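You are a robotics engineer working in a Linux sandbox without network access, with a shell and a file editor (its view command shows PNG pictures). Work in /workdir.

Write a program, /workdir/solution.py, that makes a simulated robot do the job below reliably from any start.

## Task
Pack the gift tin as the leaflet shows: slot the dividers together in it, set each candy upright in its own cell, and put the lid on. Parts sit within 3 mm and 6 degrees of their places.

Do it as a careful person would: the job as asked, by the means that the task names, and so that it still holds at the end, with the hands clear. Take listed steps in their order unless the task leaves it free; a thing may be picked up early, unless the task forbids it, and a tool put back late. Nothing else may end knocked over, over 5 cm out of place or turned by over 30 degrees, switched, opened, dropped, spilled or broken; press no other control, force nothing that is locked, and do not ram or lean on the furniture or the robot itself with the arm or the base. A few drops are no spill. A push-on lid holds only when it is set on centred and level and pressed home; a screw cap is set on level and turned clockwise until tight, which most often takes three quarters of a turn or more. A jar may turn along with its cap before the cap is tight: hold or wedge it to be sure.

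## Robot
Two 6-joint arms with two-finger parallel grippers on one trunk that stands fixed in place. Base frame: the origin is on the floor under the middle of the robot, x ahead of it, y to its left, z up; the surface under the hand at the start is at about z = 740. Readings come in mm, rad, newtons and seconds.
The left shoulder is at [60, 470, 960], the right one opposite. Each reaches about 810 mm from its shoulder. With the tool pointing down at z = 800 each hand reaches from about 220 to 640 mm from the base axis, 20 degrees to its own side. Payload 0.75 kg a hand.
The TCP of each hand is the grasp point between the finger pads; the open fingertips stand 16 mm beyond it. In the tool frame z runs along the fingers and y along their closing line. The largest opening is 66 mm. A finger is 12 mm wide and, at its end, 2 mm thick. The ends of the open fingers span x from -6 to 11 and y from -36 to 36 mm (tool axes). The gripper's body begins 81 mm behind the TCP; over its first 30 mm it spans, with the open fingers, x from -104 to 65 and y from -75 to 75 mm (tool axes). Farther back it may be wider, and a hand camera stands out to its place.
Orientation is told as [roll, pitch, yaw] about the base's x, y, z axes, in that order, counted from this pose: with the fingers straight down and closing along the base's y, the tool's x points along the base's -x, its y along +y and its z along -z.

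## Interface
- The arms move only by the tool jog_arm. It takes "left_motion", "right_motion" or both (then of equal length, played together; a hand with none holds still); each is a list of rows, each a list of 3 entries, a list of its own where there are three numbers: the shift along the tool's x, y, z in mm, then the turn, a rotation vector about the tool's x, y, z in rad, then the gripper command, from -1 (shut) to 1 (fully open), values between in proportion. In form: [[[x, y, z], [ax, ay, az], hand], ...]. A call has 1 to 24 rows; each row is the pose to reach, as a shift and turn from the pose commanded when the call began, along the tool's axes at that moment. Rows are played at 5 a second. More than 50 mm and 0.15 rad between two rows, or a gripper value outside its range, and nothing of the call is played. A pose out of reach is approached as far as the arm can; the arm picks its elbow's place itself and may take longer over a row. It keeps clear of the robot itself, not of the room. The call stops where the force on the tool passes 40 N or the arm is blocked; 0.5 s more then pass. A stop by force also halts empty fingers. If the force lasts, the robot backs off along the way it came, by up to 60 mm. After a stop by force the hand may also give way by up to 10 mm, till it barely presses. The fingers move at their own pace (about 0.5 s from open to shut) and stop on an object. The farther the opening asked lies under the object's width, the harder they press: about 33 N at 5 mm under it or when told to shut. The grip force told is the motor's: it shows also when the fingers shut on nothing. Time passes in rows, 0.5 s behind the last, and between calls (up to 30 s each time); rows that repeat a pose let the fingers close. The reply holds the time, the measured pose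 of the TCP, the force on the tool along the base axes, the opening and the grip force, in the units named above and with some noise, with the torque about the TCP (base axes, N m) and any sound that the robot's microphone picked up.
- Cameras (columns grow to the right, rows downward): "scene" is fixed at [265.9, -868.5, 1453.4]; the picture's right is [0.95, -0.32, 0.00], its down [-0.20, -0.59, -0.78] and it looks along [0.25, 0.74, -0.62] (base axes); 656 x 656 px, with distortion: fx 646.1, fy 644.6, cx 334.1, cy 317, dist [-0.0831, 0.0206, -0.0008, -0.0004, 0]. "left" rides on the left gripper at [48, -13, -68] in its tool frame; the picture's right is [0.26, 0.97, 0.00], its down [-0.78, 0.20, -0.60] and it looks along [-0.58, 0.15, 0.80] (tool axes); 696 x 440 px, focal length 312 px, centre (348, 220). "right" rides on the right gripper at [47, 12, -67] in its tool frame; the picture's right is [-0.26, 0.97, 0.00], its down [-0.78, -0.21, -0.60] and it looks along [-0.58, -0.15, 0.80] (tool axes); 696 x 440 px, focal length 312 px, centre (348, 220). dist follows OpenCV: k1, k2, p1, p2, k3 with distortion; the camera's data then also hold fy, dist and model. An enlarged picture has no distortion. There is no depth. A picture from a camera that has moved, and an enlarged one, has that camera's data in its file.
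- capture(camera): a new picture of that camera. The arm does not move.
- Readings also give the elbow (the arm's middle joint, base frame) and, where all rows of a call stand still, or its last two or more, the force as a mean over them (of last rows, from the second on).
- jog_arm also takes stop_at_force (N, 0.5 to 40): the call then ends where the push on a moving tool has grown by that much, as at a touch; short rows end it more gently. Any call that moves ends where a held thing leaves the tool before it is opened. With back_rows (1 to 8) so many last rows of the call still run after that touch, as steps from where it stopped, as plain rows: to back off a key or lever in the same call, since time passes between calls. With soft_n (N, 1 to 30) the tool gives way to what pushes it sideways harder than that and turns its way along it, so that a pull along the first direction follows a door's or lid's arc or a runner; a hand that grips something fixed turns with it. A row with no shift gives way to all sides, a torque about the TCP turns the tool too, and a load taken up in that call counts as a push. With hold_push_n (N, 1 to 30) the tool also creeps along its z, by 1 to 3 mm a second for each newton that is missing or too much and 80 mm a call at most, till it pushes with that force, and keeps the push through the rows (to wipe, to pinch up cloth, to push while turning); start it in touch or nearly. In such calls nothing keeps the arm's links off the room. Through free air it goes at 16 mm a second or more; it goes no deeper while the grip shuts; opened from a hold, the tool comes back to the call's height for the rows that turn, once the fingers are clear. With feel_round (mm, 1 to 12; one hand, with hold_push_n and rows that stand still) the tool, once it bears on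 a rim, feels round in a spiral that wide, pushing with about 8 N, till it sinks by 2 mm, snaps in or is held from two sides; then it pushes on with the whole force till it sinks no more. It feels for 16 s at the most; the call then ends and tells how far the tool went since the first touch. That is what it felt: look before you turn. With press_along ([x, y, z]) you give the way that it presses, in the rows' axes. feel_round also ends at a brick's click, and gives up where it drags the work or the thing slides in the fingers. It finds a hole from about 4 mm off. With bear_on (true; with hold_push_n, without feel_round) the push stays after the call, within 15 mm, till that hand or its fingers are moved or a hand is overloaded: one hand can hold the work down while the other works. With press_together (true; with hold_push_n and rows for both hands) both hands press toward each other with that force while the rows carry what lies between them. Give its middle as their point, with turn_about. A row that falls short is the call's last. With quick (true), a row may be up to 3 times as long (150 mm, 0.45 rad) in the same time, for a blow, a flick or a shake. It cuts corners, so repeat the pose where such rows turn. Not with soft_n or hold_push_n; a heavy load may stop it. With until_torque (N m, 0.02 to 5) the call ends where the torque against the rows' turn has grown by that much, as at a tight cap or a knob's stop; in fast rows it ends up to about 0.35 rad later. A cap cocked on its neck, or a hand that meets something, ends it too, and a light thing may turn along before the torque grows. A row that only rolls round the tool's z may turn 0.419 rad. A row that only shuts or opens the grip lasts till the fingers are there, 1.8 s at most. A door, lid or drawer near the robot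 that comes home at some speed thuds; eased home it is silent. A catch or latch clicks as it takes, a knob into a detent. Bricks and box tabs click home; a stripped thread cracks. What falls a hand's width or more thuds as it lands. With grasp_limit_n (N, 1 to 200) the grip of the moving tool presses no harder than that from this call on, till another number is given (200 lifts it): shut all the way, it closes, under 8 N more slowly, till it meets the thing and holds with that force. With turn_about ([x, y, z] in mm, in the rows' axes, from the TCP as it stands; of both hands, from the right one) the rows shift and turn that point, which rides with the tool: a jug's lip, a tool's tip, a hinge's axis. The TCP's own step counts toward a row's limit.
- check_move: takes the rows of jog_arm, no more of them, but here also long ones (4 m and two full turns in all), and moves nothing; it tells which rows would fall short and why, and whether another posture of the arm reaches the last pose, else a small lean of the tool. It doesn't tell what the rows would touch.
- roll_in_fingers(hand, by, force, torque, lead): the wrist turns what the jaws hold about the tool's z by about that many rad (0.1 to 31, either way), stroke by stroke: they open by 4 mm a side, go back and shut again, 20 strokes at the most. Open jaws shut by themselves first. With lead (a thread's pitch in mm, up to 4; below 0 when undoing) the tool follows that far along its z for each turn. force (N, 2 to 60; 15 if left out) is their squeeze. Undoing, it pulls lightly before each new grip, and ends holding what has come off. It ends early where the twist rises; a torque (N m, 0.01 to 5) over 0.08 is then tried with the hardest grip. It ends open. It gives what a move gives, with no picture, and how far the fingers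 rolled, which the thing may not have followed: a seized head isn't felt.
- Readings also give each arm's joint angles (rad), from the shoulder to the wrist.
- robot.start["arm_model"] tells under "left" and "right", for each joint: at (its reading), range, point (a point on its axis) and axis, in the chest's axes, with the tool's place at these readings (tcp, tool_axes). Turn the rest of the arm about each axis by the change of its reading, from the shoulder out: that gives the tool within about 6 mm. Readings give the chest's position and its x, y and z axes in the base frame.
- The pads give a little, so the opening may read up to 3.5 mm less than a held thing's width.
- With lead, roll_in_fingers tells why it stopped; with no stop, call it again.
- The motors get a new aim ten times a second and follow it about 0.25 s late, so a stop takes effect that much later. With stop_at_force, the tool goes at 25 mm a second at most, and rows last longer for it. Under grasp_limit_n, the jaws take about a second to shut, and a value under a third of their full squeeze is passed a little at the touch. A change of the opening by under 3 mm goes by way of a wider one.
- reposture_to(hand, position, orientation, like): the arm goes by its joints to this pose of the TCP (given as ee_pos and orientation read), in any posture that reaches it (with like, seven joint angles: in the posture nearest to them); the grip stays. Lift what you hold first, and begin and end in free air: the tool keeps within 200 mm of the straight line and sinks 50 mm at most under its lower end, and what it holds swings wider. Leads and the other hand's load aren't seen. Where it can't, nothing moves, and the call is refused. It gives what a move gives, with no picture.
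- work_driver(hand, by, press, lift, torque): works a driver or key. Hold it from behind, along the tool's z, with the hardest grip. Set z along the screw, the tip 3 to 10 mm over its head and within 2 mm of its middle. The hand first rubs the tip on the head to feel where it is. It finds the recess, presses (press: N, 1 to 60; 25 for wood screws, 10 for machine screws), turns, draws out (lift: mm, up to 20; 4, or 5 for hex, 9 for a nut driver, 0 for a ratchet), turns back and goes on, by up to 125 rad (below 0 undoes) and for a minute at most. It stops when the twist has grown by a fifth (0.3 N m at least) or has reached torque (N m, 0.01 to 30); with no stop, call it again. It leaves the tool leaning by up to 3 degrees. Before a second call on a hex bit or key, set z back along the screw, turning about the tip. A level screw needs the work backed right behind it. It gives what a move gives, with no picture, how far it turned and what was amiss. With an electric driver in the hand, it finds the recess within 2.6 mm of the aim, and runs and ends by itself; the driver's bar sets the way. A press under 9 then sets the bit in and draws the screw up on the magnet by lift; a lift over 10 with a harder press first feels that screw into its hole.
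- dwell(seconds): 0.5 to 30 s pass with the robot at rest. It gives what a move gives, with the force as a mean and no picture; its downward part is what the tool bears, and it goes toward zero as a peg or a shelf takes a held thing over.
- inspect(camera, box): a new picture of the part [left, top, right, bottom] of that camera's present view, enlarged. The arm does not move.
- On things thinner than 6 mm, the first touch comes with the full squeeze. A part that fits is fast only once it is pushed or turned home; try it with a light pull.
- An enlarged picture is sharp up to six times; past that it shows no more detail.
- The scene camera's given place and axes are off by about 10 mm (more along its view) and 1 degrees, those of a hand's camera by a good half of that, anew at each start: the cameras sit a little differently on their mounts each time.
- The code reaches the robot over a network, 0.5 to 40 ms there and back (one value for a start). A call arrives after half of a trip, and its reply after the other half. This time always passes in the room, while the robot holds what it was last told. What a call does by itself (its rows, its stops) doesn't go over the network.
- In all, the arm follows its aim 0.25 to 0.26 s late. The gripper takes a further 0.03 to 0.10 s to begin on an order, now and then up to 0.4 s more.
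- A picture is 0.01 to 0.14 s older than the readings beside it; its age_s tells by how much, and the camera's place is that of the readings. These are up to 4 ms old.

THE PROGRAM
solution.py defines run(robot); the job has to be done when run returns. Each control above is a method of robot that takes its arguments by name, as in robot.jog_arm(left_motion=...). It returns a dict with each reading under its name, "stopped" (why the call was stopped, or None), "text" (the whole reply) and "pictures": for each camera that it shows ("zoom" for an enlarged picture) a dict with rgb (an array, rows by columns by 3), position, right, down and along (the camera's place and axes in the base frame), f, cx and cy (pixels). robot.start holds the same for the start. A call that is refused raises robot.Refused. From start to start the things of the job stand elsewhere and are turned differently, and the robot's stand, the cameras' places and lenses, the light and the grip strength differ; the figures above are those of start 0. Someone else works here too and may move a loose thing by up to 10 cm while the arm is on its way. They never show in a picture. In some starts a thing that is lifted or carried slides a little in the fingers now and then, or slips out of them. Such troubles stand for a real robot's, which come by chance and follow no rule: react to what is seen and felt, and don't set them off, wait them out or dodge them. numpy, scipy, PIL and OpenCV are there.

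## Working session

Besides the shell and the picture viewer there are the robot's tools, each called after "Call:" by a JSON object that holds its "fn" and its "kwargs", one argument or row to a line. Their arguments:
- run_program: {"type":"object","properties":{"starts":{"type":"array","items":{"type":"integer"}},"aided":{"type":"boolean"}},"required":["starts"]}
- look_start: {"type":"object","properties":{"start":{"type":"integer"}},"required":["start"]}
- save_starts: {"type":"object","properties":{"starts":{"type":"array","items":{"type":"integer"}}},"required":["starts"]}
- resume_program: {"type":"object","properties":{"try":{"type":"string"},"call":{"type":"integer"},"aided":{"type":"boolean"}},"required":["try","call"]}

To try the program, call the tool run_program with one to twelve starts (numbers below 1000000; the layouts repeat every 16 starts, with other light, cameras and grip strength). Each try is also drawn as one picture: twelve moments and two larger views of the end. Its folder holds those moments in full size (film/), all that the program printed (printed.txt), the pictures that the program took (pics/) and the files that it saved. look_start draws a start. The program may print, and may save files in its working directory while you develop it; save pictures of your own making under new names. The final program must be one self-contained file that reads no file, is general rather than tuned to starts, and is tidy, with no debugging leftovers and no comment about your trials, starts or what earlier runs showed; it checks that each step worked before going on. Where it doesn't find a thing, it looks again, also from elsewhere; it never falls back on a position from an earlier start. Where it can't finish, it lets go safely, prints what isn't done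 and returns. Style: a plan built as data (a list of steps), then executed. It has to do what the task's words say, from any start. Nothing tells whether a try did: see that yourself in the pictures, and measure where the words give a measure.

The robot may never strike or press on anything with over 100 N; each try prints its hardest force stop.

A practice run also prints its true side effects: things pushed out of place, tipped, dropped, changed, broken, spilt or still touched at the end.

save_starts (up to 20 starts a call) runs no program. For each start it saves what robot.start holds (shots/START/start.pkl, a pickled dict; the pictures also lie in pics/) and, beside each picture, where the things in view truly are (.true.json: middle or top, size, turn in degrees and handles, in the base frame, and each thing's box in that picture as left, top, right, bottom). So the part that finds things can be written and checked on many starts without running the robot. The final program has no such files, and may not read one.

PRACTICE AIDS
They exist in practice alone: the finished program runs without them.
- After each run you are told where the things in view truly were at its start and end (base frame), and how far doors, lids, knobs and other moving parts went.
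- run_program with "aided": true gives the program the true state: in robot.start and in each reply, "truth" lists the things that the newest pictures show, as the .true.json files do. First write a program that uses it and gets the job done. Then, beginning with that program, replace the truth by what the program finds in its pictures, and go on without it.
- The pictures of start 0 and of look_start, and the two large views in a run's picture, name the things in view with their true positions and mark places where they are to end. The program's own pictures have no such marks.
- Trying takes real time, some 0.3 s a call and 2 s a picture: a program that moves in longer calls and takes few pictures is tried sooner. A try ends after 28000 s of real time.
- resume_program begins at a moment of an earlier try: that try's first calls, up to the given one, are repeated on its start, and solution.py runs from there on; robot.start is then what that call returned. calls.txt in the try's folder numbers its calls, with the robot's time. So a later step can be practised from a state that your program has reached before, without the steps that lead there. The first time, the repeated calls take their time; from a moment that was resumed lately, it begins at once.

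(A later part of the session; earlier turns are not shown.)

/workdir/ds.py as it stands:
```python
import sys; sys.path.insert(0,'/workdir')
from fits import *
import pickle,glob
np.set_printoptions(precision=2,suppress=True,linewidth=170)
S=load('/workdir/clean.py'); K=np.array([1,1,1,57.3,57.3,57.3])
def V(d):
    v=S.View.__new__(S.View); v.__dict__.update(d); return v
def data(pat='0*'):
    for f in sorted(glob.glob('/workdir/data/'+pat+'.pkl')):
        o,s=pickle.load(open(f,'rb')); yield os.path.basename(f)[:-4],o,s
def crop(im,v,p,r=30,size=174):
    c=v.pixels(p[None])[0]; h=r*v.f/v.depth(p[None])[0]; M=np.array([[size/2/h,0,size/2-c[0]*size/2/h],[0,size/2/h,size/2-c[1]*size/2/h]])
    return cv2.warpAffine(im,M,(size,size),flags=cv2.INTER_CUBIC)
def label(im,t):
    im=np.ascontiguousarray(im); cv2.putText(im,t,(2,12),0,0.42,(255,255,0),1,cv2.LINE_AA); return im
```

```bash
cd /workdir && cat src/p7_job.py
```

```text
# ------------------------------------------------------------------------------ moving and seeing

# Rings of places from which an arm pictures the table: radius, bearings and height of the tool.
SCAN = ((250, (-15, 15, 45), 290), (400, (60, 40, 20, 0), 250), (520, (-8, 4, 16, 28, 40, 52), 190))
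CLOSE = (200, 260)      # distances of the camera for a close look from above


class Workcell:
    """Both arms and what they know of the things on the table."""

    def __init__(self, robot):
        self.robot = robot
        self.left, self.right = self.arms = [Arm(robot, side) for side in ('left', 'right')]
        self.calibration = Calibration(self.arms)
        self.tin, self.rack = Part('tin', flat(0, 0, TABLE)), Part('rack', flat(0, 0, TABLE))
        self.parts = [self.tin, self.rack] + [Part(kind, flat(0, y, TABLE + RACK_FLOOR)) for kind, y in RACK_SLOTS]
        self.surveyed = False
        self.held = None        # the transfer under way, with its grip as last measured

    def other(self, arm):
        return self.right if arm is self.left else self.left

    def nearest_arms(self, pose):
        return sorted(self.arms, key=lambda arm: apart(arm.base, pose))

    def loose(self, *kinds):
        return [part for part in self.parts if part.kind in kinds and not part.packed]

    def contents(self):
        return [part for part in self.parts if part.packed]

    def carried_by(self, arm):
        return self.held.part if self.held and self.held.arm is arm else None

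    def burden(self, arm):
        """Points on the part that an arm carries, in the tool frame."""
        return apply(inv(self.held.grip), self.held.part.hull()) if self.carried_by(arm) else np.zeros((0, 3))

    def stance(self, arm, bearing, radius, height):
        """Tool pose at a radius from the shoulder; bearings count towards the other arm."""
        yaw = bearing * DEG * (1 if arm is self.right else -1)
        position = arm.base[:3, 3] + spin(2, yaw) @ (radius, 0, TABLE + height - arm.base[2, 3])
        return frame(position, pointing_down(yaw))

    def park(self, arm):
        home = self.stance(arm, -8, 280, 230)
        if apart(arm.tool, home) > 40:
            self.travel(arm, home)

    def travel(self, arm, goal):
        """Go up, over whatever is in between and down to a pose; a held part stays level."""
        load, points = self.carried_by(arm), np.vstack([hand_points(arm.opening), self.burden(arm)])
        start, end = arm.q, arm.joints(goal)
        count = math.ceil(max(norm(gap(goal, arm.tool)[:3]) / 15, abs(end - start).max() / 0.06, 1))
        poses = [arm.tool_at(start + (end - start) * k / count) for k in range(count + 1)]
        if load and not self.held.origin.toppled:
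            poses = [upright(T, self.held.grip) for T in poses]
        others = [part for part in self.parts if part is not load and self.surveyed]
        floor = TABLE + (70 if not others or load and load.kind in DIVIDER_LENGTH else 50)
        for T in poses:
            body = apply(T, points)
            low = body[:, 2].min()
            while floor < TABLE + 200 and clearance(body + (0, 0, max(0, floor - low)), others) < 12:
                floor = max(floor, low) + 3
        poses = [raised(T, max(0, floor - apply(T, points)[:, 2].min())) for T in poses]
        arm.through([poses[0], *poses[::2], poses[-1], poses[-1], goal])

    def viewpoints(self, arm, target, distances):
        """Tool poses from which the camera has a point in clear view."""
        poses, hand = [], hand_points(FULL_OPENING)
        for turn, lean, sway, distance in itertools.product(
                range(-150, 151, 30), (-25, -10, 10, 25), (-20, 0, 20), distances):
            axes = pointing_down(arm.bearing(target) + turn * DEG, lean * DEG, sway * DEG)
            T = frame(target - axes @ apply(arm.camera_mount(), np.array([0, -0.16, 1]) * distance), axes)
            body = apply(T, hand)
            if arm.slack(T) > 0.1 and body[:, 2].min() > TABLE + 70 and body[:, 0].max() < 690:
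                poses.append(T)
        return poses

    def go_for_view(self, arm, poses, costs):
        if not poses:
            raise Trouble(f'the {arm.side} camera cannot get a good view')
        self.park(self.other(arm))
        self.travel(arm, poses[np.argmin(costs)])

    def overview(self, arm, near, points):
        """Take a picture of all these points from a pose that is much like the given one."""
        heading, leans = -unit(near[:3, 0] * (1, 1, 0)), [0] if self.carried_by(arm) else range(-40, 21, 5)
        poses = [frame(near[:3, 3] - back * heading + (0, 0, up), near[:3, :3] @ spin(1, -lean * DEG))
                 for back in range(-60, 181, 15) for up in range(80, 181, 20) for lean in leans]
        poses = [T for T in poses if arm.slack(T) > 0.05 and clearance(apply(T, self.burden(arm)), []) > 20]
        framed, clear = arm.sees(poses, points)
        detours = np.array([norm(arm.joints(T) - arm.joints(near)) for T in poses])
        self.go_for_view(arm, poses, detours - 8 * framed - 2 * np.minimum(clear, 0.6))
        return arm.look(points + 0.3 * (points - points.mean(0)))

    def top_view(self, arm, points, distances):
        """Take an enlarged picture of these points, from as straight above them as may be."""
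        arm.opening, target = FULL_OPENING, points.mean(0)
        poses = self.viewpoints(arm, target, distances)
        sights = np.array([(T @ arm.camera_mount())[:3, 3] - target for T in poses]).reshape(-1, 3)
        detours = np.array([norm(arm.joints(T) - arm.q) for T in poses])
        self.go_for_view(arm, poses, 0.3 * detours + norm(sights[:, :2], axis=1) / 40 + sights[:, 2] / 200
                         - 15 * arm.sees(poses, points)[1])
        return arm.look(target + 1.12 * (points - target))

    # the survey

    def measure_fingers(self, arm):
        for opening in (28.0, FULL_OPENING):
            arm.set_opening(opening)
            view = arm.look()
            seen = fit_fingers(view, arm.tool, arm.width)
            if seen.share > 0.7:
                self.calibration.add_fingers(arm, view, seen)

    def scan(self, offset=0):
        """Pictures of the whole table, each with the arm that took it; offset varies their places."""
        shots = []
        for arm in self.arms:
            self.park(self.other(arm))
            for radius, bearings, height in SCAN:
                for bearing in bearings:
                    self.travel(arm, self.stance(arm, bearing + offset, radius, height - 6 * abs(offset)))
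                    shots.append((arm, arm.look()))
        return shots

    def move_tin(self, pose):
        """Note a new pose of the tin; what is packed goes along."""
        pose = pose if (inv(self.tin.pose) @ pose)[0, 0] > 0 else pose @ HALF_TURN
        for part in self.contents():
            part.pose = pose @ inv(self.tin.pose) @ part.pose
        self.tin.pose = pose

    def fit_tin(self, view, guess, spread, reaches):
        """Fit the tin's outline, but for what its contents and the held part hide."""
        if self.held:
            self.held.part.pose = self.held.arm.tool @ inv(self.held.grip)
            view = view.without([self.held.part])
        contents = [Part(part.kind, guess @ inv(self.tin.pose) @ part.pose, part.place) for part in self.contents()]
        return fit([view], guess, functools.partial(tin_outline, inside=view.without(contents)), spread, reaches)

    def find_tin(self, view):
        """The tin in a picture that shows all of it, wherever it may have gone."""
        yaws = yaw_of(self.tin.pose) + np.arange(-44, 45, 4) * DEG
        guesses = [self.tin.pose, search([view], TIN_PATTERN, around(self.tin.pose, 130), yaws, 4)[0]]
        if not self.calibration.places:
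            guesses.append(guesses[1] @ flat(0, 0, 0, 90 * DEG))
        return best(self.fit_tin(view, guess, spread_of(15, 15, 4, 4), (24, 16, 10, 6, 4, 2, 1.5)) for guess in guesses)

    def calibrate(self, arm, count):
        """Learn an arm's errors from so many views of the tin, those that teach the most."""
        arm.opening, tried = FULL_OPENING, []
        while count and len(tried) < 6:
            poses = [T for T in self.viewpoints(arm, raised(self.tin.pose, 20)[:3, 3], (230, 310, 390))
                     if all(norm(gap(T, other)[:3]) > 50 for other in tried)]
            if not poses:
                return
            self.go_for_view(arm, poses, [-self.calibration.doubt(arm, T, self.tin.pose) for T in poses])
            rough = self.find_tin(arm.look()).pose
            view = arm.look(apply(rough, self.tin.hull() * 1.15))
            seen = self.fit_tin(view, rough, spread_of(15, 15, 4, 4), (6, 4, 2, 1.5))
            LOG('   calib', arm.side, seen.matched, seen.share)
            if seen.share > 0.72 and seen.matched > 100:
                self.move_tin(self.calibration.add_tin(arm, view, seen))
                count -= 1
            else:
                tried.append(arm.tool)

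    def find_parts(self, shots):
        """Rebuild the list of loose things from pictures of the whole table."""
        for arm, view in shots:
            view.pose = arm.camera_at(view.joints)
        views = [view for _, view in shots]
        beside_tin = [view.without([self.tin], whole=True) for view in views]
        dividers = self.loose(*DIVIDER_LENGTH)
        if dividers:
            find_rack(beside_tin, self.rack, dividers)
        self.parts = [self.tin, self.rack, *dividers, *self.contents()]
        for kind, pattern in SEARCHES.items():
            if all(part.kind != kind for part in self.parts):
                self.parts.append(Part(kind, search(beside_tin, *pattern)[0] @ FOOTING.get(kind, np.eye(4))))
        self.parts += find_candies(views, self.parts)
        self.surveyed = True

    def count(self, kind):
        return sum(part.kind == kind for part in self.parts)

    def missing(self):
        return [kind for kind, number in CANDIES.items() if self.count(kind) < number]

    def miscounted(self):
        return any(self.count(kind) != number for kind, number in CANDIES.items())

    def confirm(self, candy):
        """Look closely at a loose candy: correct its sort and pose, or strike it off."""
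        self.parts.remove(candy)
        spot = standing(candy.middle, self.parts)
        arms = [arm for arm in self.nearest_arms(spot) if self.viewpoints(arm, candy.middle[:3, 3], CLOSE)]
        if not arms:
            return
        view = self.top_view(arms[0], candy.surroundings(2.3), CLOSE)
        view = view.without(part for part in self.parts if part.kind in CANDIES and part.packed)
        kind, seen = identify(view, spot, 18)
        LOG('   confirm', candy.kind, spot[:2, 3], kind, seen.share, seen.pose[:2, 3])
        if seen.share > 0.6 and seen.matched > 28 and vacant(seen.pose, self.parts):
            self.parts.append(Part(kind, levelled(seen.pose)))
        elif self.missing():
            pose = fit_toppled(view, [resting(spot, heading, tilt) for heading in range(0, 360, 10)
                                      for tilt in RESTING_TILTS], 21)
            if pose is not None:
                self.parts.append(Part(self.missing()[0], pose))

    def seek_toppled(self, shots):
        """Look closely at round things for the candies that are missing."""
        spots = (standing(spot, self.parts) for spot in round_spots([view for _, view in shots], CANDY_AREA))
        for spot in itertools.islice((spot for spot in spots if vacant(spot, self.parts)), 25):
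            if not self.missing():
                return
            self.parts.append(Part(self.missing()[0], spot))
            self.confirm(self.parts[-1])

    def take_stock(self, shots):
        """Find the loose things; while the candies don't add up, look closer and from elsewhere."""
        for offset in (6, -4, None):
            after_trouble = self.surveyed
            self.find_parts(shots)
            if after_trouble or self.miscounted():
                for candy in self.loose(*CANDIES):
                    self.confirm(candy)
                self.seek_toppled(shots)
            STOCK(self)
            if not self.miscounted() or offset is None:
                return
            shots = shots + self.scan(offset)

    def survey(self):
        for arm in self.arms:
            arm.anchor()
            self.measure_fingers(arm)
        shots = self.scan()
        found = [search([view], TIN_PATTERN, WORK_AREA, np.arange(0, 180, 6) * DEG, 6) for _, view in shots]
        self.tin.pose = max(found, key=lambda entry: entry[1])[0]
        for arm in self.nearest_arms(self.tin.pose):
            self.calibrate(arm, 6)
            for view in (view for taker, view in shots if taker is arm):
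                view.pose = arm.camera_at(view.joints)
                seen = self.fit_tin(view, self.tin.pose, spread_of(8, 8, 2, 2), (12, 8, 4, 2, 1.5))
                if seen.share > 0.8 and seen.matched > 100:
                    self.move_tin(self.calibration.add_tin(arm, view, seen))
        if not self.calibration.places:
            raise TinMissing('the tin is not in sight')
        self.take_stock(shots)

    # close looks

    def sight_tin(self, view, doubt):
        """Correct the tin's pose from a picture, given how far off it may be; tells whether it is seen."""
        seen = self.fit_tin(view, levelled(self.tin.pose, TABLE), doubt * spread_of(4, 2, 0.8, 1.5),
                            (8 * doubt, 5 * doubt, 4, 3, 2, 1.5))
        FIT('tin', seen, levelled(self.tin.pose, TABLE))
        if seen.share > 0.6 and seen.matched > 20:
            self.move_tin(seen.pose)
        return seen.share > 0.6

    def behold_tin(self, arm, near):
        """Correct the tin's pose from a picture of all of it, taken in a posture like this one."""
        if not self.sight_tin(self.overview(arm, near, apply(self.tin.pose, self.tin.hull() * (0.9, 0.9, 1))), 2):
            raise TinMissing('the tin is not where it was')

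    def sight(self, part, view):
        """Correct the pose of a part from a close picture; tells whether it is seen."""
        if part is self.tin:
            return self.sight_tin(view, 1.5)
        if part.toppled:
            pose = fit_toppled(view, [part.pose], 15)
            part.pose = part.pose if pose is None else pose
            return pose is not None
        if part.kind in CANDIES and part.packed:
            seen = fit_candy([view], part.pose, part.kind, 12, 30)
        elif part.kind in CANDIES:
            seen = fit_candy([view], standing(part.pose, self.parts), part.kind, 21, 45)
        elif part.kind in DIVIDER_LENGTH and part.packed:
            seen = fit_divider([view], self.tin.pose @ part.place, part.kind, 8, 0.3)
        elif part.kind in DIVIDER_LENGTH:
            seen = fit_loose_divider(view, part.pose, part.kind)
        else:
            seen = fit_lid(view, part.pose, 30, 3 if part.packed else 1)
        FIT(part.kind, seen, part.pose)
        if seen.share < 0.55 or seen.matched < 25:
            return False
        part.pose = seen.pose if part.packed else levelled(seen.pose)
        return True

    def sight_held(self):
        """Correct the grip from a picture of the part in the hand."""
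        arm, part = self.held.arm, self.held.part
        part.pose = arm.tool @ inv(self.held.grip)
        if part.kind in CANDIES:
            view = arm.look(apply(part.pose, part.hull() * 1.3)).unmasked()
            seen = fit_candy([view], part.pose, part.kind, 6, 15)
        else:
            view = arm.look()
            slips = [arm.tool @ frame(rotation=spin(1, swing * DEG)) @ inv(self.held.grip) @ flat(0, 0, -drop, yaw * DEG)
                     for drop, swing, yaw in corners((0, 4, 8), (0, -7, 7), (0, -6, 6, -12, 12))]
            seen = best(fit([view], guess, lid_outline, spread_of(2, 3, 3, 3), (12, 8, 5, 3, 2, 1)) for guess in slips)
        FIT('held', seen, part.pose)
        if seen.share > 0.5:
            part.pose = seen.pose
            self.held.grip = inv(part.pose) @ arm.tool

    def audit(self, arm, parts):
        """Measure packed parts against the tin, from above; those that no view shows are struck off."""
        for taker, distances in ((arm, (270, 320)), (self.other(arm), (270, 320)), (arm, (220,))):
            view = self.top_view(taker, apply(self.tin.pose, TIN_TOP), distances)
            if not self.sight_tin(view, 2):
                raise TinMissing('the tin is not where it was')
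            parts = [part for part in parts
                     if not self.sight(part, taker.look(part.surroundings()) if part.kind in CANDIES else view)]
            if not parts:
                return
        self.parts = [part for part in self.parts if part not in parts]
        raise Trouble(f'the {parts[0].kind} is not in its place in the tin')

    def offset(self, part, place):
        """Shift and turn of a part from a place in the tin, in the axes of that place."""
        T = inv(self.tin.pose @ place) @ part.pose
        return twist(T if T[0, 0] > 0 else T @ HALF_TURN)

    def sits(self, part):
        """Whether a packed part is at its place; in its first tries, with a margin for errors of measuring."""
        offset = self.offset(part, part.place)
        LOG('   sits', part.kind, offset * (1, 1, 1, 57, 57, 57))
        if part.kind == 'lid':
            return offset[2] < 4.5 and norm(offset[3:5]) < 2.2 * DEG
        shift, turn = (2.2, 4) if part.tries < 4 and part.kind in CANDIES else (2.9, 5.5)
        turn = {'long divider': 1.5, 'short divider': 3, 'truffle': 360}.get(part.kind, turn)
        return norm(offset[:2]) < shift and abs(offset[5]) < turn * DEG
```

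```bash
cd /workdir && cat src/p8_job.py; cat dev_run.py; cat dbg.py; cat sub.py
```

```text
# ----------------------------------------------------------------------------------- the job

# Where successive attempts aim, in mm from the measured place.
SIDESTEPS = ((0, 0), (0, 0), (0, 1.5), (0, -1.5), (4, 0), (-4, 0), (0, 3), (0, -3), (8, 0), (-8, 0))
LID_SIDESTEPS = ((0, 0), (0, 0), (2, 0), (-2, 0), (0, 2), (0, -2), (2, 2), (-2, -2), (2, -2), (-2, 2))


class Packer(Workcell):

    def hover(self, transfer):
        transfer.arm.opening = transfer.opening
        self.travel(transfer.arm, raised(transfer.part.pose @ transfer.grip, HANDLING[transfer.part.kind].hover))

    def locate(self, transfer):
        """Measure a part for its grip, and stand over it with open fingers."""
        arm, part, before = transfer.arm, transfer.part, transfer.part.pose
        from_hover = part.kind in CANDIES and not part.toppled
        self.park(self.other(arm))
        for _ in range(3):
            expected = part.pose
            if from_hover:
                self.hover(transfer)
                view = arm.look()
            elif part.toppled:
                view = self.top_view(arm, part.surroundings(), CLOSE)
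            else:
                arm.opening = FULL_OPENING
                view = self.overview(arm, part.pose @ transfer.grip, apply(part.pose, part.hull() * (1.1, 1, 1)))
            if not self.sight(part, view):
                raise Trouble(f'the {part.kind} is not where it was')
            if apart(part.pose, expected) < 8:
                break
        if not from_hover:
            self.hover(transfer)
        if part.packed and part.kind in CANDIES:
            measured = part.pose
            self.move_tin(frame(measured[:3, 3] - before[:3, 3]) @ self.tin.pose)
            part.pose = measured

    def pick(self, transfer):
        arm, part, handling = transfer.arm, transfer.part, HANDLING[transfer.part.kind]
        self.locate(transfer)
        grip = part.pose @ transfer.grip
        arm.poise(grip, handling.hover, 0.7 * DEG)
        if not arm.glide(grip) and arm.tool[2, 3] > grip[2, 3] + 3:
            arm.snags.append(grip)
            raise Trouble(f'the fingers met something on the way to the {part.kind}')
        before = arm.tool
        arm.set_opening(0, grasp_limit_n=handling.squeeze)
        LOG('   gripped', part.kind, arm.width, twist(inv(grip) @ before) * (1, 1, 1, 57, 57, 57), twist(inv(before) @ arm.tool)[:3])
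        if not holds(arm, part, firmly=True):
            arm.snags.append(grip)
            raise Trouble(f'the {part.kind} is not well in the fingers')
        transfer.origin, transfer.grip = copy.copy(part), centred(inv(part.pose) @ arm.tool, part.kind)
        part.place, self.held = None, transfer
        arm.rise(45 if in_tin(part, self.parts) else 25)

    def release(self):
        held, self.held = self.held, None
        pose = levelled(held.arm.tool @ inv(held.grip), held.goal[2, 3])
        if held.part is self.tin:
            self.move_tin(pose)
        held.part.pose, held.part.place = pose, held.place
        LOG('   put', held.part.kind, twist(inv(held.goal) @ held.arm.tool @ inv(held.grip)) * (1, 1, 1, 57, 57, 57), held.arm.load)
        if held.arm.load > 1.5 and (held.part.kind not in CANDIES or held.place is None):
            held.arm.shift((0, 0, min(held.arm.load, 20)))
        held.arm.set_opening(HANDLING[held.part.kind].release)
        held.arm.rise(50)

    def destination(self):
        """The tool pose that brings the held part to its goal."""
        if self.held.place is not None:
            self.held.goal = self.tin.pose @ self.held.place
        return self.held.goal @ self.held.grip

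    def set_down(self, attempt=0):
        """Stand the held part on the table or the tray."""
        arm, final = self.held.arm, self.destination()
        self.travel(arm, raised(final, 24))
        arm.poise(final, 24, 0.7 * DEG)
        arm.glide(raised(final, -3), 2.5)
        if arm.tool[2, 3] > final[2, 3] + 6:
            raise Trouble(f'the {self.held.part.kind} met something on the way down')

    def set_in_cell(self, attempt):
        """Lower a candy into its cell; one that is only being put right needs no new sight of the tin."""
        arm, rise, afresh = self.held.arm, TIN_HEIGHT + 10, attempt > 0 or not self.held.origin.packed
        if afresh:
            self.behold_tin(arm, self.destination())
        self.travel(arm, raised(self.destination(), rise))
        if self.held.grip[2, 0] > -0.1:
            self.sight_held()
        if afresh:
            before = self.tin.pose
            self.sight_tin(arm.look(), 0.5)
            LOG('   hover', twist(inv(before @ self.held.place) @ self.tin.pose @ self.held.place) * (1, 1, 1, 57, 57, 57))
        final = self.destination()
        arm.poise(final, rise, 0.7 * DEG)
        arm.glide(raised(final, 2.5), 2.5)
        if arm.tool[2, 3] > final[2, 3] + 6:
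            raise Trouble(f'the {self.held.part.kind} met something on the way down')
        arm.trim(final, 0.5, onward=False)

    def astray(self, goal):
        """How far the ends of the held divider lie to the side of a goal."""
        offset = twist(inv(goal) @ self.held.arm.tool @ inv(self.held.grip))
        return abs(offset[1]) + abs(offset[5]) * (TIN[0] if self.held.part.kind == 'long divider' else CELL[1] / 2)

    def lower_askew(self, final, height, force, skew=22):
        """Take the held divider down past the rim, turned so that its ends clear the walls.

        Returns the roll, in degrees, that turns it square again.
        """
        arm, rise = self.held.arm, TIN_HEIGHT + 26
        self.travel(arm, raised(final, rise))
        arm.poise(final, rise, 0.4 * DEG)
        arm.glide(raised(final, TIN_HEIGHT + 13))
        ENDS(self, 'rim')
        error, roll = gap(final, arm.tool)[5] / DEG, -math.copysign(skew, arm.q[5])
        arm.shift((0, 0, 0), (roll, roll))
        arm.glide(raised(final, height), force)
        return -roll - error

    def level_divider(self):
        """Press the held divider on what is under it, so that it lies level in the fingers again."""
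        arm, final = self.held.arm, self.destination()
        ground = 0 if self.held.part.kind == 'long divider' else DIVIDER_HEIGHT
        self.lower_askew(final, ground - 8, 5, 30)
        ENDS(self, 'levelled')
        arm.rise(50)

    def slot_in(self, attempt):
        """Lower a divider askew past the rim, then square into its slots; each attempt aims anew."""
        arm = self.held.arm
        if attempt % 2:
            self.level_divider()
        self.behold_tin(arm, self.destination())
        self.destination()
        aim = self.held.goal @ frame((*SIDESTEPS[attempt % len(SIDESTEPS)], 0))
        final = aim @ self.held.grip
        arm.shift((0, 0, 0), [self.lower_askew(final, TIN_HEIGHT - 7, 3)] * 2)
        ENDS(self, 'inside')
        arm.glide(raised(final, 22))
        ENDS(self, 'gate')
        along = (inv(aim) @ arm.tool @ inv(self.held.grip))[0, 3]
        arm.trim(aim @ frame((along, 0, 0)) @ self.held.grip)
        ENDS(self, 'trimmed')
        if self.astray(aim) > 2.2:
            raise Trouble('the divider is off its slots')
        if not arm.glide(raised(final, 11), 2.2, 2):
            ENDS(self, 'caught')
            arm.shift((0, 0, 0), 1.5 * np.array([1, 1, -1, -1, 0, 0]))
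            ENDS(self, 'wiggled')
        arm.glide(raised(final, -3), 5)
        ENDS(self, 'touch')
        if arm.tool[2, 3] > final[2, 3] + 5.5:
            raise Trouble('the divider does not go in')
        arm.glide(raised(final, -5), 7)
        ENDS(self, 'home')
        self.sight_tin(arm.look(), 1)
        self.destination()
        ENDS(self, 'seen')
        if self.astray(self.held.goal) > 3.5:
            raise Trouble('the divider went past its slots')

    def press_on(self, attempt):
        """Set the lid on the tin, which is seen through its window, and press it home."""
        arm, rise = self.held.arm, 36
        self.sight_held()
        self.behold_tin(arm, self.destination())
        self.travel(arm, raised(self.destination(), rise))
        self.sight_held()
        before = self.tin.pose
        self.sight_tin(arm.look(), 0.5)
        LOG('   hover', twist(inv(before) @ self.tin.pose) * (1, 1, 1, 57, 57, 57))
        final = frame((*LID_SIDESTEPS[attempt % len(LID_SIDESTEPS)], 0)) @ self.destination()
        arm.poise(final, rise, 0.4 * DEG)
        arm.glide(raised(final, 16))
        arm.trim(final)
        LIDLOG(self, 'trimmed')
        arm.glide(raised(final, -4), 5, 3)
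        LIDLOG(self, 'touch')
        if arm.tool[2, 3] > final[2, 3] + 2:
            arm.shift((0, 0, 0), 2 * np.array([1, 1, -1, -1, 0, 0]))
            arm.glide(raised(final, -4), 7, 2)
            LIDLOG(self, 'wiggled')
        self.sight_held()
        LIDLOG(self, 'seen')
        offset = self.offset(self.held.part, self.held.place)
        if offset[2] > 4 or norm(offset[3:5]) > 2.5 * DEG:
            raise Trouble('the lid rests on the rim')
        arm.glide(raised(final, -20), 15)
        LIDLOG(self, 'pressed')

    def carry_out(self, transfer):
        if transfer is None:
            raise Trouble('no grip reaches both places')
        kind = transfer.part.kind
        LOG('transfer', transfer.arm.side, kind, transfer.part.pose[:2, 3], '->', transfer.goal[:2, 3], 'lean', round(-math.degrees(math.asin(transfer.grip[2, 0]))), transfer.arm.joints(transfer.goal @ transfer.grip))
        self.pick(transfer)
        lower = (self.set_down if transfer.place is None else self.set_in_cell if kind in CANDIES
                 else self.press_on if kind == 'lid' else self.slot_in)
        for attempt in range(12):
            try:
                lower(attempt)
                return self.release()
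            except Trouble as trouble:
                LOG('TROUBLE', trouble)
                if not self.held or not holds(transfer.arm, transfer.part):
                    raise
                transfer.arm.rise(50)
                if isinstance(trouble, TinMissing):
                    self.calibrate(self.other(transfer.arm), 2)
        raise Trouble(f'the {kind} cannot be set down')

    def bring_tin(self):
        """Take the tin to where both arms reach into it."""
        station = stations(self.tin, self.arms, self.parts)[0]
        if station is self.tin.pose:
            return
        for candy in in_the_way(station, self.parts):
            self.carry_out(plan_restaging(self.arms, candy, [], self.parts, [Part('tin', station)]))
        self.carry_out(plan_transfer(self.arms, self.tin, [station], self.parts))
        for arm in self.arms:
            self.calibrate(arm, 5)

    def check(self, transfer):
        """Measure a part that has just been packed."""
        arm, part = transfer.arm, transfer.part
        if part.kind != 'lid':
            self.audit(arm, [part])
        elif not self.sight(part, self.overview(arm, part.pose @ transfer.grip, apply(part.pose, part.hull()))):
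            self.parts.remove(part)
            raise Trouble('the lid is not on the tin')
        HOOK('packed', self, transfer)

    def make_ready(self, kind):
        """The loose parts of a kind that can be packed; strays leave the tin, and a toppled one is stood up."""
        for _ in range(8):
            ready = [part for part in self.loose(kind) if not part.toppled]
            strays = [part for part in self.loose(*CANDIES) if in_tin(part, self.parts)]
            if ready and not strays:
                return ready
            if not strays + self.loose(kind):
                raise Trouble(f'no {kind} is in sight')
            candy = (strays + self.loose(kind))[0]
            self.carry_out(plan_restaging(self.arms, candy, [], self.parts))
            self.confirm(candy)
        raise Trouble(f'the {kind} does not stand up')

    def fill(self, kind, place):
        """See to it that a part of this kind sits at a place in the tin."""
        for _ in range(8):
            there = [part for part in self.contents() if part.kind == kind and apart(part.place, place) < 1]
            if there and self.sits(there[0]):
                return
            candidates = there or self.make_ready(kind)
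            goals = turned(kind, self.tin.pose @ place)
            transfer = plan_packing(self.arms, candidates, goals, self.parts)
            if transfer is None:
                self.bring_tin()
                continue
            if apart(transfer.goal, goals[0]) < 1:
                transfer.place = inv(self.tin.pose) @ transfer.goal
                transfer.part.tries += 1
            self.carry_out(transfer)
            if transfer.part.packed:
                self.check(transfer)
        raise Trouble(f'the {kind} cannot be brought to its place')

    def pack(self, kind, column, row):
        self.fill(kind, flat(column * CELL[0], row * CELL[1], TIN_FLOOR, 90 * DEG * (kind == 'short divider')))

    def review(self):
        """Measure all the candies in the tin once more."""
        self.audit(self.right, [part for part in self.contents() if part.kind in CANDIES])

    def close(self):
        self.fill('lid', frame((0, 0, LID_SEAT)))

    def put_back(self):
        """Stand the held part where it came from."""
        held, arm = self.held, self.held.arm
        held.goal, held.place = held.origin.pose, None
        for sidestep in (0, 1.5, -1.5, 3, -3):
            final = held.goal @ frame((0, sidestep, 0)) @ held.grip
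            self.travel(arm, raised(final, 50))
            arm.poise(final, 50, 0.4 * DEG)
            arm.glide(raised(final, -3), 5)
            if arm.tool[2, 3] < final[2, 3] + 4:
                break
        self.release()

    def clear_hands(self):
        """Put back whatever is held, and lift both hands away, open."""
        held = self.held
        if held and holds(held.arm, held.part):
            self.put_back()
        elif held and held.part is self.tin:
            self.move_tin(levelled(held.arm.tool @ inv(held.grip), TABLE))
        self.held = None
        for arm in self.arms:
            if arm.opening == 0:
                arm.set_opening(arm.width + 6)
            if arm.tool[2, 3] < TABLE + 100:
                arm.rise(50)
        for arm in self.arms:
            self.park(arm)
            arm.set_opening(FULL_OPENING)

    def recover(self):
        """Let go, and look at the whole table afresh."""
        self.clear_hands()
        if self.surveyed:
            for arm in self.arms:
                arm.anchor()
            self.calibrate(self.nearest_arms(self.tin.pose)[0], 2)
            self.take_stock(self.scan())

    def perform(self, action, *arguments):
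        """Do a step of the plan, starting afresh after each setback; tells whether it is done."""
        for attempt in range(6):
            try:
                if attempt:
                    self.recover()
                getattr(self, action)(*arguments)
                return True
            except (Trouble, self.robot.Refused, ValueError, cv2.error) as setback:
                LOG('TROUBLE!', repr(setback), not isinstance(setback, Trouble) and _tb.format_exc())
                print(f'{describe((action, *arguments))}: {setback}')
        return False


DIVIDER_STEPS = [('pack', 'long divider', 0, 0.5), ('pack', 'long divider', 0, -0.5),
                 ('pack', 'short divider', 0.5, 0), ('pack', 'short divider', -0.5, 0)]
CANDY_STEPS = [('pack', 'praline', -1, 1), ('pack', 'praline', -1, 0),
               ('pack', 'praline', 1, 0), ('pack', 'praline', 1, -1),
               ('pack', 'chocolate', 1, 1), ('pack', 'chocolate', -1, -1),
               ('pack', 'divinity', 0, 1), ('pack', 'divinity', 0, -1),
               ('pack', 'truffle', 0, 0)]

# The candies' steps come twice: the second round puts right any that a neighbour has disturbed.
PLAN = [('survey',), ('bring_tin',), *DIVIDER_STEPS, *CANDY_STEPS,
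        ('review',), *CANDY_STEPS, ('close',), ('clear_hands',)]


def describe(step):
    return ' '.join(str(word).replace('_', ' ') for word in step)


def run(robot):
    packer = Packer(robot)
    for index, step in enumerate(PLAN):
        if not packer.perform(*step):
            packer.perform('clear_hands')
            print('Not done:', '; '.join(dict.fromkeys(map(describe, PLAN[index:-1]))))
            return
    print('The tin is packed and closed.')
# ---- development hooks
import pickle as _pk, io as _io, base64 as _b64, zlib as _zl
_LOGS=[]
def LOG(*a):
    _LOGS.append(' '.join([f'[{REC.n}]']+[str(round(x,2) if isinstance(x,float) else x) for x in a]))
def SETTLE(w,e,f=''): _LOGS.append(f'[{REC.n}] ~{w} {e*(1,1,1,57,57,57)} {f}')
def FIT(w,s,g): LOG('   fit',w,s.matched,round(s.share,2),twist(inv(g)@s.pose)*(1,1,1,57,57,57))
def truth_report(P,kind=''):
    T=REC.truth or []
    tin=[t for t in T if t['name']=='gift tin']
    if not tin or P.tin is None: return
    F=flat(*tin[0]['centre'][:2],TABLE,tin[0]['yaw']*DEG); out=[]
    if (inv(F)@P.tin.pose)[0,0]<0: F=F@HALF_TURN
    for t in T:
        p=apply(inv(F),t['centre'])
        if t is not tin[0] and abs(p[0])<95 and abs(p[1])<90 and kind in t['name']:
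            c=np.array(CELL)/(2 if 'divider' in t['name'] else 1); k=np.round(p[:2]/c); e=p[:2]-k*c
            out.append('%s%s(%.1f %.1f z%.0f y%.0f t%.0f)'%(t['name'].split()[-1 if 'pecan' in t['name'] else 0][:4],k.astype(int),*e,p[2],(t['yaw']-tin[0]['yaw']+45)%180-45,t.get('tilt',0)))
    LOG('TRUE',*out)
def HOOK(what,P,t=None):
    if what=='packed': truth_report(P,t.part.kind)
def ENDS(P,w):
    h=P.held; a=h.arm; half=DIVIDER_LENGTH[h.part.kind]/2
    e=twist(inv(h.goal)@a.tool@inv(h.grip)); LOG('  ',w,'ends %.1f %.1f along %.1f z %.1f F %.1f'%(e[1]+half*e[5],e[1]-half*e[5],e[0],e[2]+TIN_FLOOR,a.load))
class _P(_pk.Pickler):
    def persistent_id(s,o):
        if o is REC: return 'REC'
        n=getattr(o,'__name__',None)
        if isinstance(n,str) and callable(o) and globals().get(n) is o and getattr(o,'__module__',None)==Part.__module__: return n
class _U(_pk.Unpickler):
    def persistent_load(s,n): return globals()[n]
def save_state(P,i):
    st={k:v for k,v in REC.start.items() if k!='pictures'}
    st['pictures']={k:{**p,'rgb':np.zeros(p['rgb'].shape,np.uint8)} for k,p in REC.start['pictures'].items()}
    b=_io.BytesIO(); _P(b).dump((P,i,st,REC.n))
    if type(REC.r).__name__!='Fake': open(f'state_{i:02d}_{REC.n}.txt','w').write(_b64.b64encode(_zl.compress(b.getvalue())).decode())
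def run(robot):
    first=0; fails=0
    if STATE: P,first,REC.start,REC.n=_U(_io.BytesIO(_zl.decompress(_b64.b64decode(STATE)))).load()
    else: P=Packer(robot)
    try:
        for i,(action,*arguments) in enumerate(PLAN):
            if i<first or i not in STEPS: continue
            LOG('==',action,*arguments); save_state(P,i)
            if not P.perform(action,*arguments): P.perform('clear_hands'); print('NOT DONE',action,*arguments); break
    finally:
        truth_report(P)
        open('notes.txt','w').write('\n'.join(_LOGS)+'\n')
STEPS=range(99); FAILS=1; STATE=None
def LIDLOG(P,w):
    h=P.held; LOG('   lid',w,twist(inv(h.goal)@h.arm.tool@inv(h.grip))*(1,1,1,57,57,57),h.arm.load); truth_report(P,'lid')
FAILS=2
def STOCK(P): LOG('   stock',*[f'{p.kind[:4]}{"!"*p.toppled}{p.pose[:2,3].round().astype(int)}' for p in P.loose(*CANDIES)],'MISCOUNT'*P.miscounted())
FAILS=3
# ---- development harness: records all replies so that a try can be replayed offline
import pickle as _pickle, time as _time, traceback as _tb
np.set_printoptions(precision=2,suppress=True,linewidth=170)
class _Rec:
    def __init__(s,robot):
        s.r=robot; s.start=robot.start; s.Refused=robot.Refused; s.log=[('start',{},s.strip(robot.start))]; s.truth=robot.start.get('truth'); s.n=0
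    def strip(s,r):
        r=dict(r)
        if 'pictures' in r: r['pictures']={k:{a:b for a,b in p.items() if a!='rgb'} for k,p in r['pictures'].items()}
        return r
    def __getattr__(s,name):
        def call(**k):
            r=getattr(s.r,name)(**k); s.n+=1; s.log.append((name,k,s.strip(r)))
            if r.get('truth'): s.truth=r['truth']
            return r
        return call
_run=run
def run(robot):
    global REC
    REC=_Rec(robot); t=_time.process_time()
    try: _run(REC)
    except Exception: print(_tb.format_exc()[-420:])
    finally:
        if type(robot).__name__!='Fake': _pickle.dump(REC.log,open('log.pkl','wb'))
        print('calls',REC.n,'pics',sum(n in('capture','inspect') for n,_,_ in REC.log),'cpu',round(_time.process_time()-t))
def sub(f,a,b):
    f='/workdir/src/'+f; s=open(f).read(); assert s.count(a)>=1,(f,a); open(f,'w').write(s.replace(a,b))
def cut(f,a,b,new):
    f='/workdir/src/'+f; s=open(f).read(); i=s.index(a); j=s.index(b,i) if b else len(s); open(f,'w').write(s[:i]+new+s[j:])
```

```bash
cd /workdir && cat tmp/w2.py; echo ------; cat tmp/inject2.py; echo ------; cat tmp/fin.py; echo -----; cat tmp/ld2.py; ls runs | tail -14
```

```text
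import sys,time; sys.path.insert(0,'/workdir')
from tools import *
from tmp.lay import layout
KIND={'pecan praline':'praline','pecan chocolate':'chocolate','divinity candy':'divinity','foil truffle':'truffle','gift tin':'tin','window lid':'lid','candy tray':'tray','long divider':'long divider','short divider':'short divider'}
class R: start=pickle.load(open('/workdir/shots/0/start.pkl','rb'))
arms=[Arm(R,s) for s in('left','right')]
def world(s):
    T=layout(s); parts=[]
    for t in T:
        if t['name'] in KIND:
            k=KIND[t['name']]; parts.append(Part(k,flat(*t['centre'][:2],TABLE+(6 if 'divider' in k else 4 if k in CANDIES and t['centre'][2]>757 else 0),np.radians(t['yaw']))))
        if t['name']=='leaflet': parts.append(Part('leaflet',flat(t['centre'][0]-92,t['centre'][1],TABLE)@frame((0,0,0),spin(1,27*DEG))@frame((50,0,0))))
    D=[p for p in parts if 'divider' in p.kind]; c=np.mean([p.pose[:2,3] for p in D],0); parts.append(Part('rack',flat(*c,TABLE,yaw_of(D[0].pose))))
    return parts
JOB=[('long divider',0,.5),('long divider',0,-.5),('short divider',.5,0),('short divider',-.5,0),('praline',-1,1),('praline',-1,0),('praline',1,0),('praline',1,-1),('chocolate',1,1),('chocolate',-1,-1),('divinity',0,1),('divinity',0,-1),('truffle',0,0),('lid',0,0)]
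def d(t): return t.arm.side[0]+'%d'%round(np.degrees(math.asin(-t.grip[2,0])))
def sim(parts):
    t0=time.time(); tin=[p for p in parts if p.kind=='tin'][0]; st=stations(tin,arms,parts)[0]; out=[]
    if st is not tin.pose:
        ghost=Part('tin',st)
        for c in in_the_way(st,parts):
            t=plan_restaging(arms,c,[],parts,[ghost]); out.append('clear:'+(d(t) if t else 'FAIL'))
            if t: c.pose=t.goal
        t=plan_transfer(arms,tin,[st],parts); out.append('tin:'+(d(t) if t else 'FAIL')); tin.pose=st
    for k,i,j in JOB:
        goal=tin.pose@flat(i*CELL[0],j*CELL[1],30 if k=='lid' else 4,90*DEG*(k=='short divider')); G=turned(k,goal)
        cs=[p for p in parts if p.kind==k and not p.packed]
        pre=''
        for _ in range(3):
            t=plan_packing(arms,cs,G,parts)
            if not t: break
            t.part.pose=t.goal
            if apart(t.goal,goal)<1: break
            pre+='*'+d(t)
        if not t: out.append(k[0]+':'+pre+'FAIL'); p=cs[0]; p.pose=goal; p.place=np.eye(4); continue
        t.part.place=np.eye(4); out.append(k[0]+':'+pre+d(t))
        if k in CANDIES and not plan_packing(arms,[t.part],G,parts): out.append('NORESEAT')
    return st[:2,3].round(),round(np.degrees(yaw_of(st))%180),' '.join(out),round(time.time()-t0)
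if __name__=='__main__':
  for s in range(int(sys.argv[1]),16,2): print(s,*sim(world(s)),flush=True)
------
_INJ={}; _play=Arm.play; _pick=Packer.pick
def pick(self,t):
    if 'rng' not in _INJ:
        rng=_INJ['rng']=np.random.default_rng(int(abs(REC.start['left_ee_pos'][0]*10+REC.start['right_ee_pos'][1]*1000)))
        _INJ.update(P=self,n=0,plan=set(rng.integers(1,12,2).tolist())); LOG('INJECT plan',_INJ['plan'])
    _INJ['count']=None; _pick(self,t)
    if t.part.kind in CANDIES:
        _INJ['n']+=1
        if _INJ['n'] in _INJ['plan']: _INJ['count']=int(_INJ['rng'].choice([0,0,1,1,2,3,4,5]))
def play(self,commands,**o):
    P=_INJ.get('P')
    if P and P.held and P.held.arm is self and _INJ.get('count') is not None:
        _INJ['count']-=1
        if _INJ['count']<0:
            _INJ['count']=None; k=max(1,int(len(commands)*_INJ['rng'].uniform(0.2,1))); _play(self,commands[:k])
            p=(self.tool@inv(P.held.grip))[:3,3]; self.set_opening(41.); kind=P.held.part.kind
            LOG('INJECT',kind,'from',p,'in tin frame',apply(inv(P.tin.pose),p)); raise Trouble('injected slip')
    return _play(self,commands,**o)
Arm.play=play; Packer.pick=pick
------
import glob,re,sys,numpy as np
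for d in sorted(glob.glob('/workdir/runs/'+sys.argv[1]+'_*')):
    L=open(d+'/notes.txt').read().split('\n'); last=[l for l in L if ' TRUE' in l][-1].replace('[',' ').replace(']',' ')
    M=re.findall(r'(\w+) +(-?\d) +(-?\d) \((\S+) (\S+) z(\S+) y(\S+) t(\S+)\)',last)
    e=[(np.hypot(float(m[3]),float(m[4])),m[0],m[1],m[2]) for m in M]; y=[abs(float(m[6])) for m in M if m[0] in('pral','choc','divi')]
    n=lambda w:sum(w in l for l in L)
    print(d[-3:],len(M),'worst',['%.1f %s %s %s'%x for x in sorted(e)[::-1][:3]],'yaw',max(y,default=0),'transfers',n('transfer'),'trouble',n('TROUBLE '),n('TROUBLE!'))
-----
import sys; sys.path.insert(0,'/workdir')
from ds import *
import time
S=load('/workdir/solution.py'); inv=np.linalg.inv; ims=[]
def V(d):
    v=S.View.__new__(S.View); v.__dict__.update(d); return v
for run in('038_start94','038_start95','038_start97'):
    for r in pickle.load(open(f'/workdir/tmp/ld_{run}.pkl','rb')):
        v=V(r[2]); t0=time.time()
        if r[0]=='held':
            class A: tool=r[3]; look=lambda: v
            class P: held=S.Transfer(0,A,S.Part('lid',np.eye(4)),r[4],None,0)
            box=[]; S.FIT=lambda w,s,g:box.append(s); S.Packer.sight_held(P); s=box[0]
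        elif r[0]=='lid':
            g=r[3]
            if run[-2:]=='94' and r[1]>1400: g=S.flat(345,10,S.TABLE+42,S.yaw_of(g)); r=(*r[:4],True,r[5])
            s=S.fit_lid(v,g,30,3 if r[4] else 1)
        else:
            S.LOG=print; spot=S.levelled(r[3]@S.frame((0,0,14.75)),740); p=S.fit_toppled(v,[S.resting(spot,h,t) for h in range(0,360,10) for t in S.RESTING_TILTS],21); print(p is not None and S.Part('praline',p).middle[:3,3]); continue
        t=r[5][0] if r[5] else None
        print(run[-2:],r[0],r[1],s.matched,'%.2f'%s.share,'mid',S.apply(s.pose,(0,0,19)),'yaw %.1f tilt %.1f'%(S.yaw_of(s.pose)/S.DEG%180,S.tilt_of(s.pose)/S.DEG),'| true',t and (t['centre'],t['yaw']%180,t['tilt']),'%.1fs'%(time.time()-t0))
037_start86
037_start88
038_start68
038_start86
038_start89
038_start90
038_start91
038_start92
038_start93
038_start94
038_start95
038_start96
038_start97
038_start99
```

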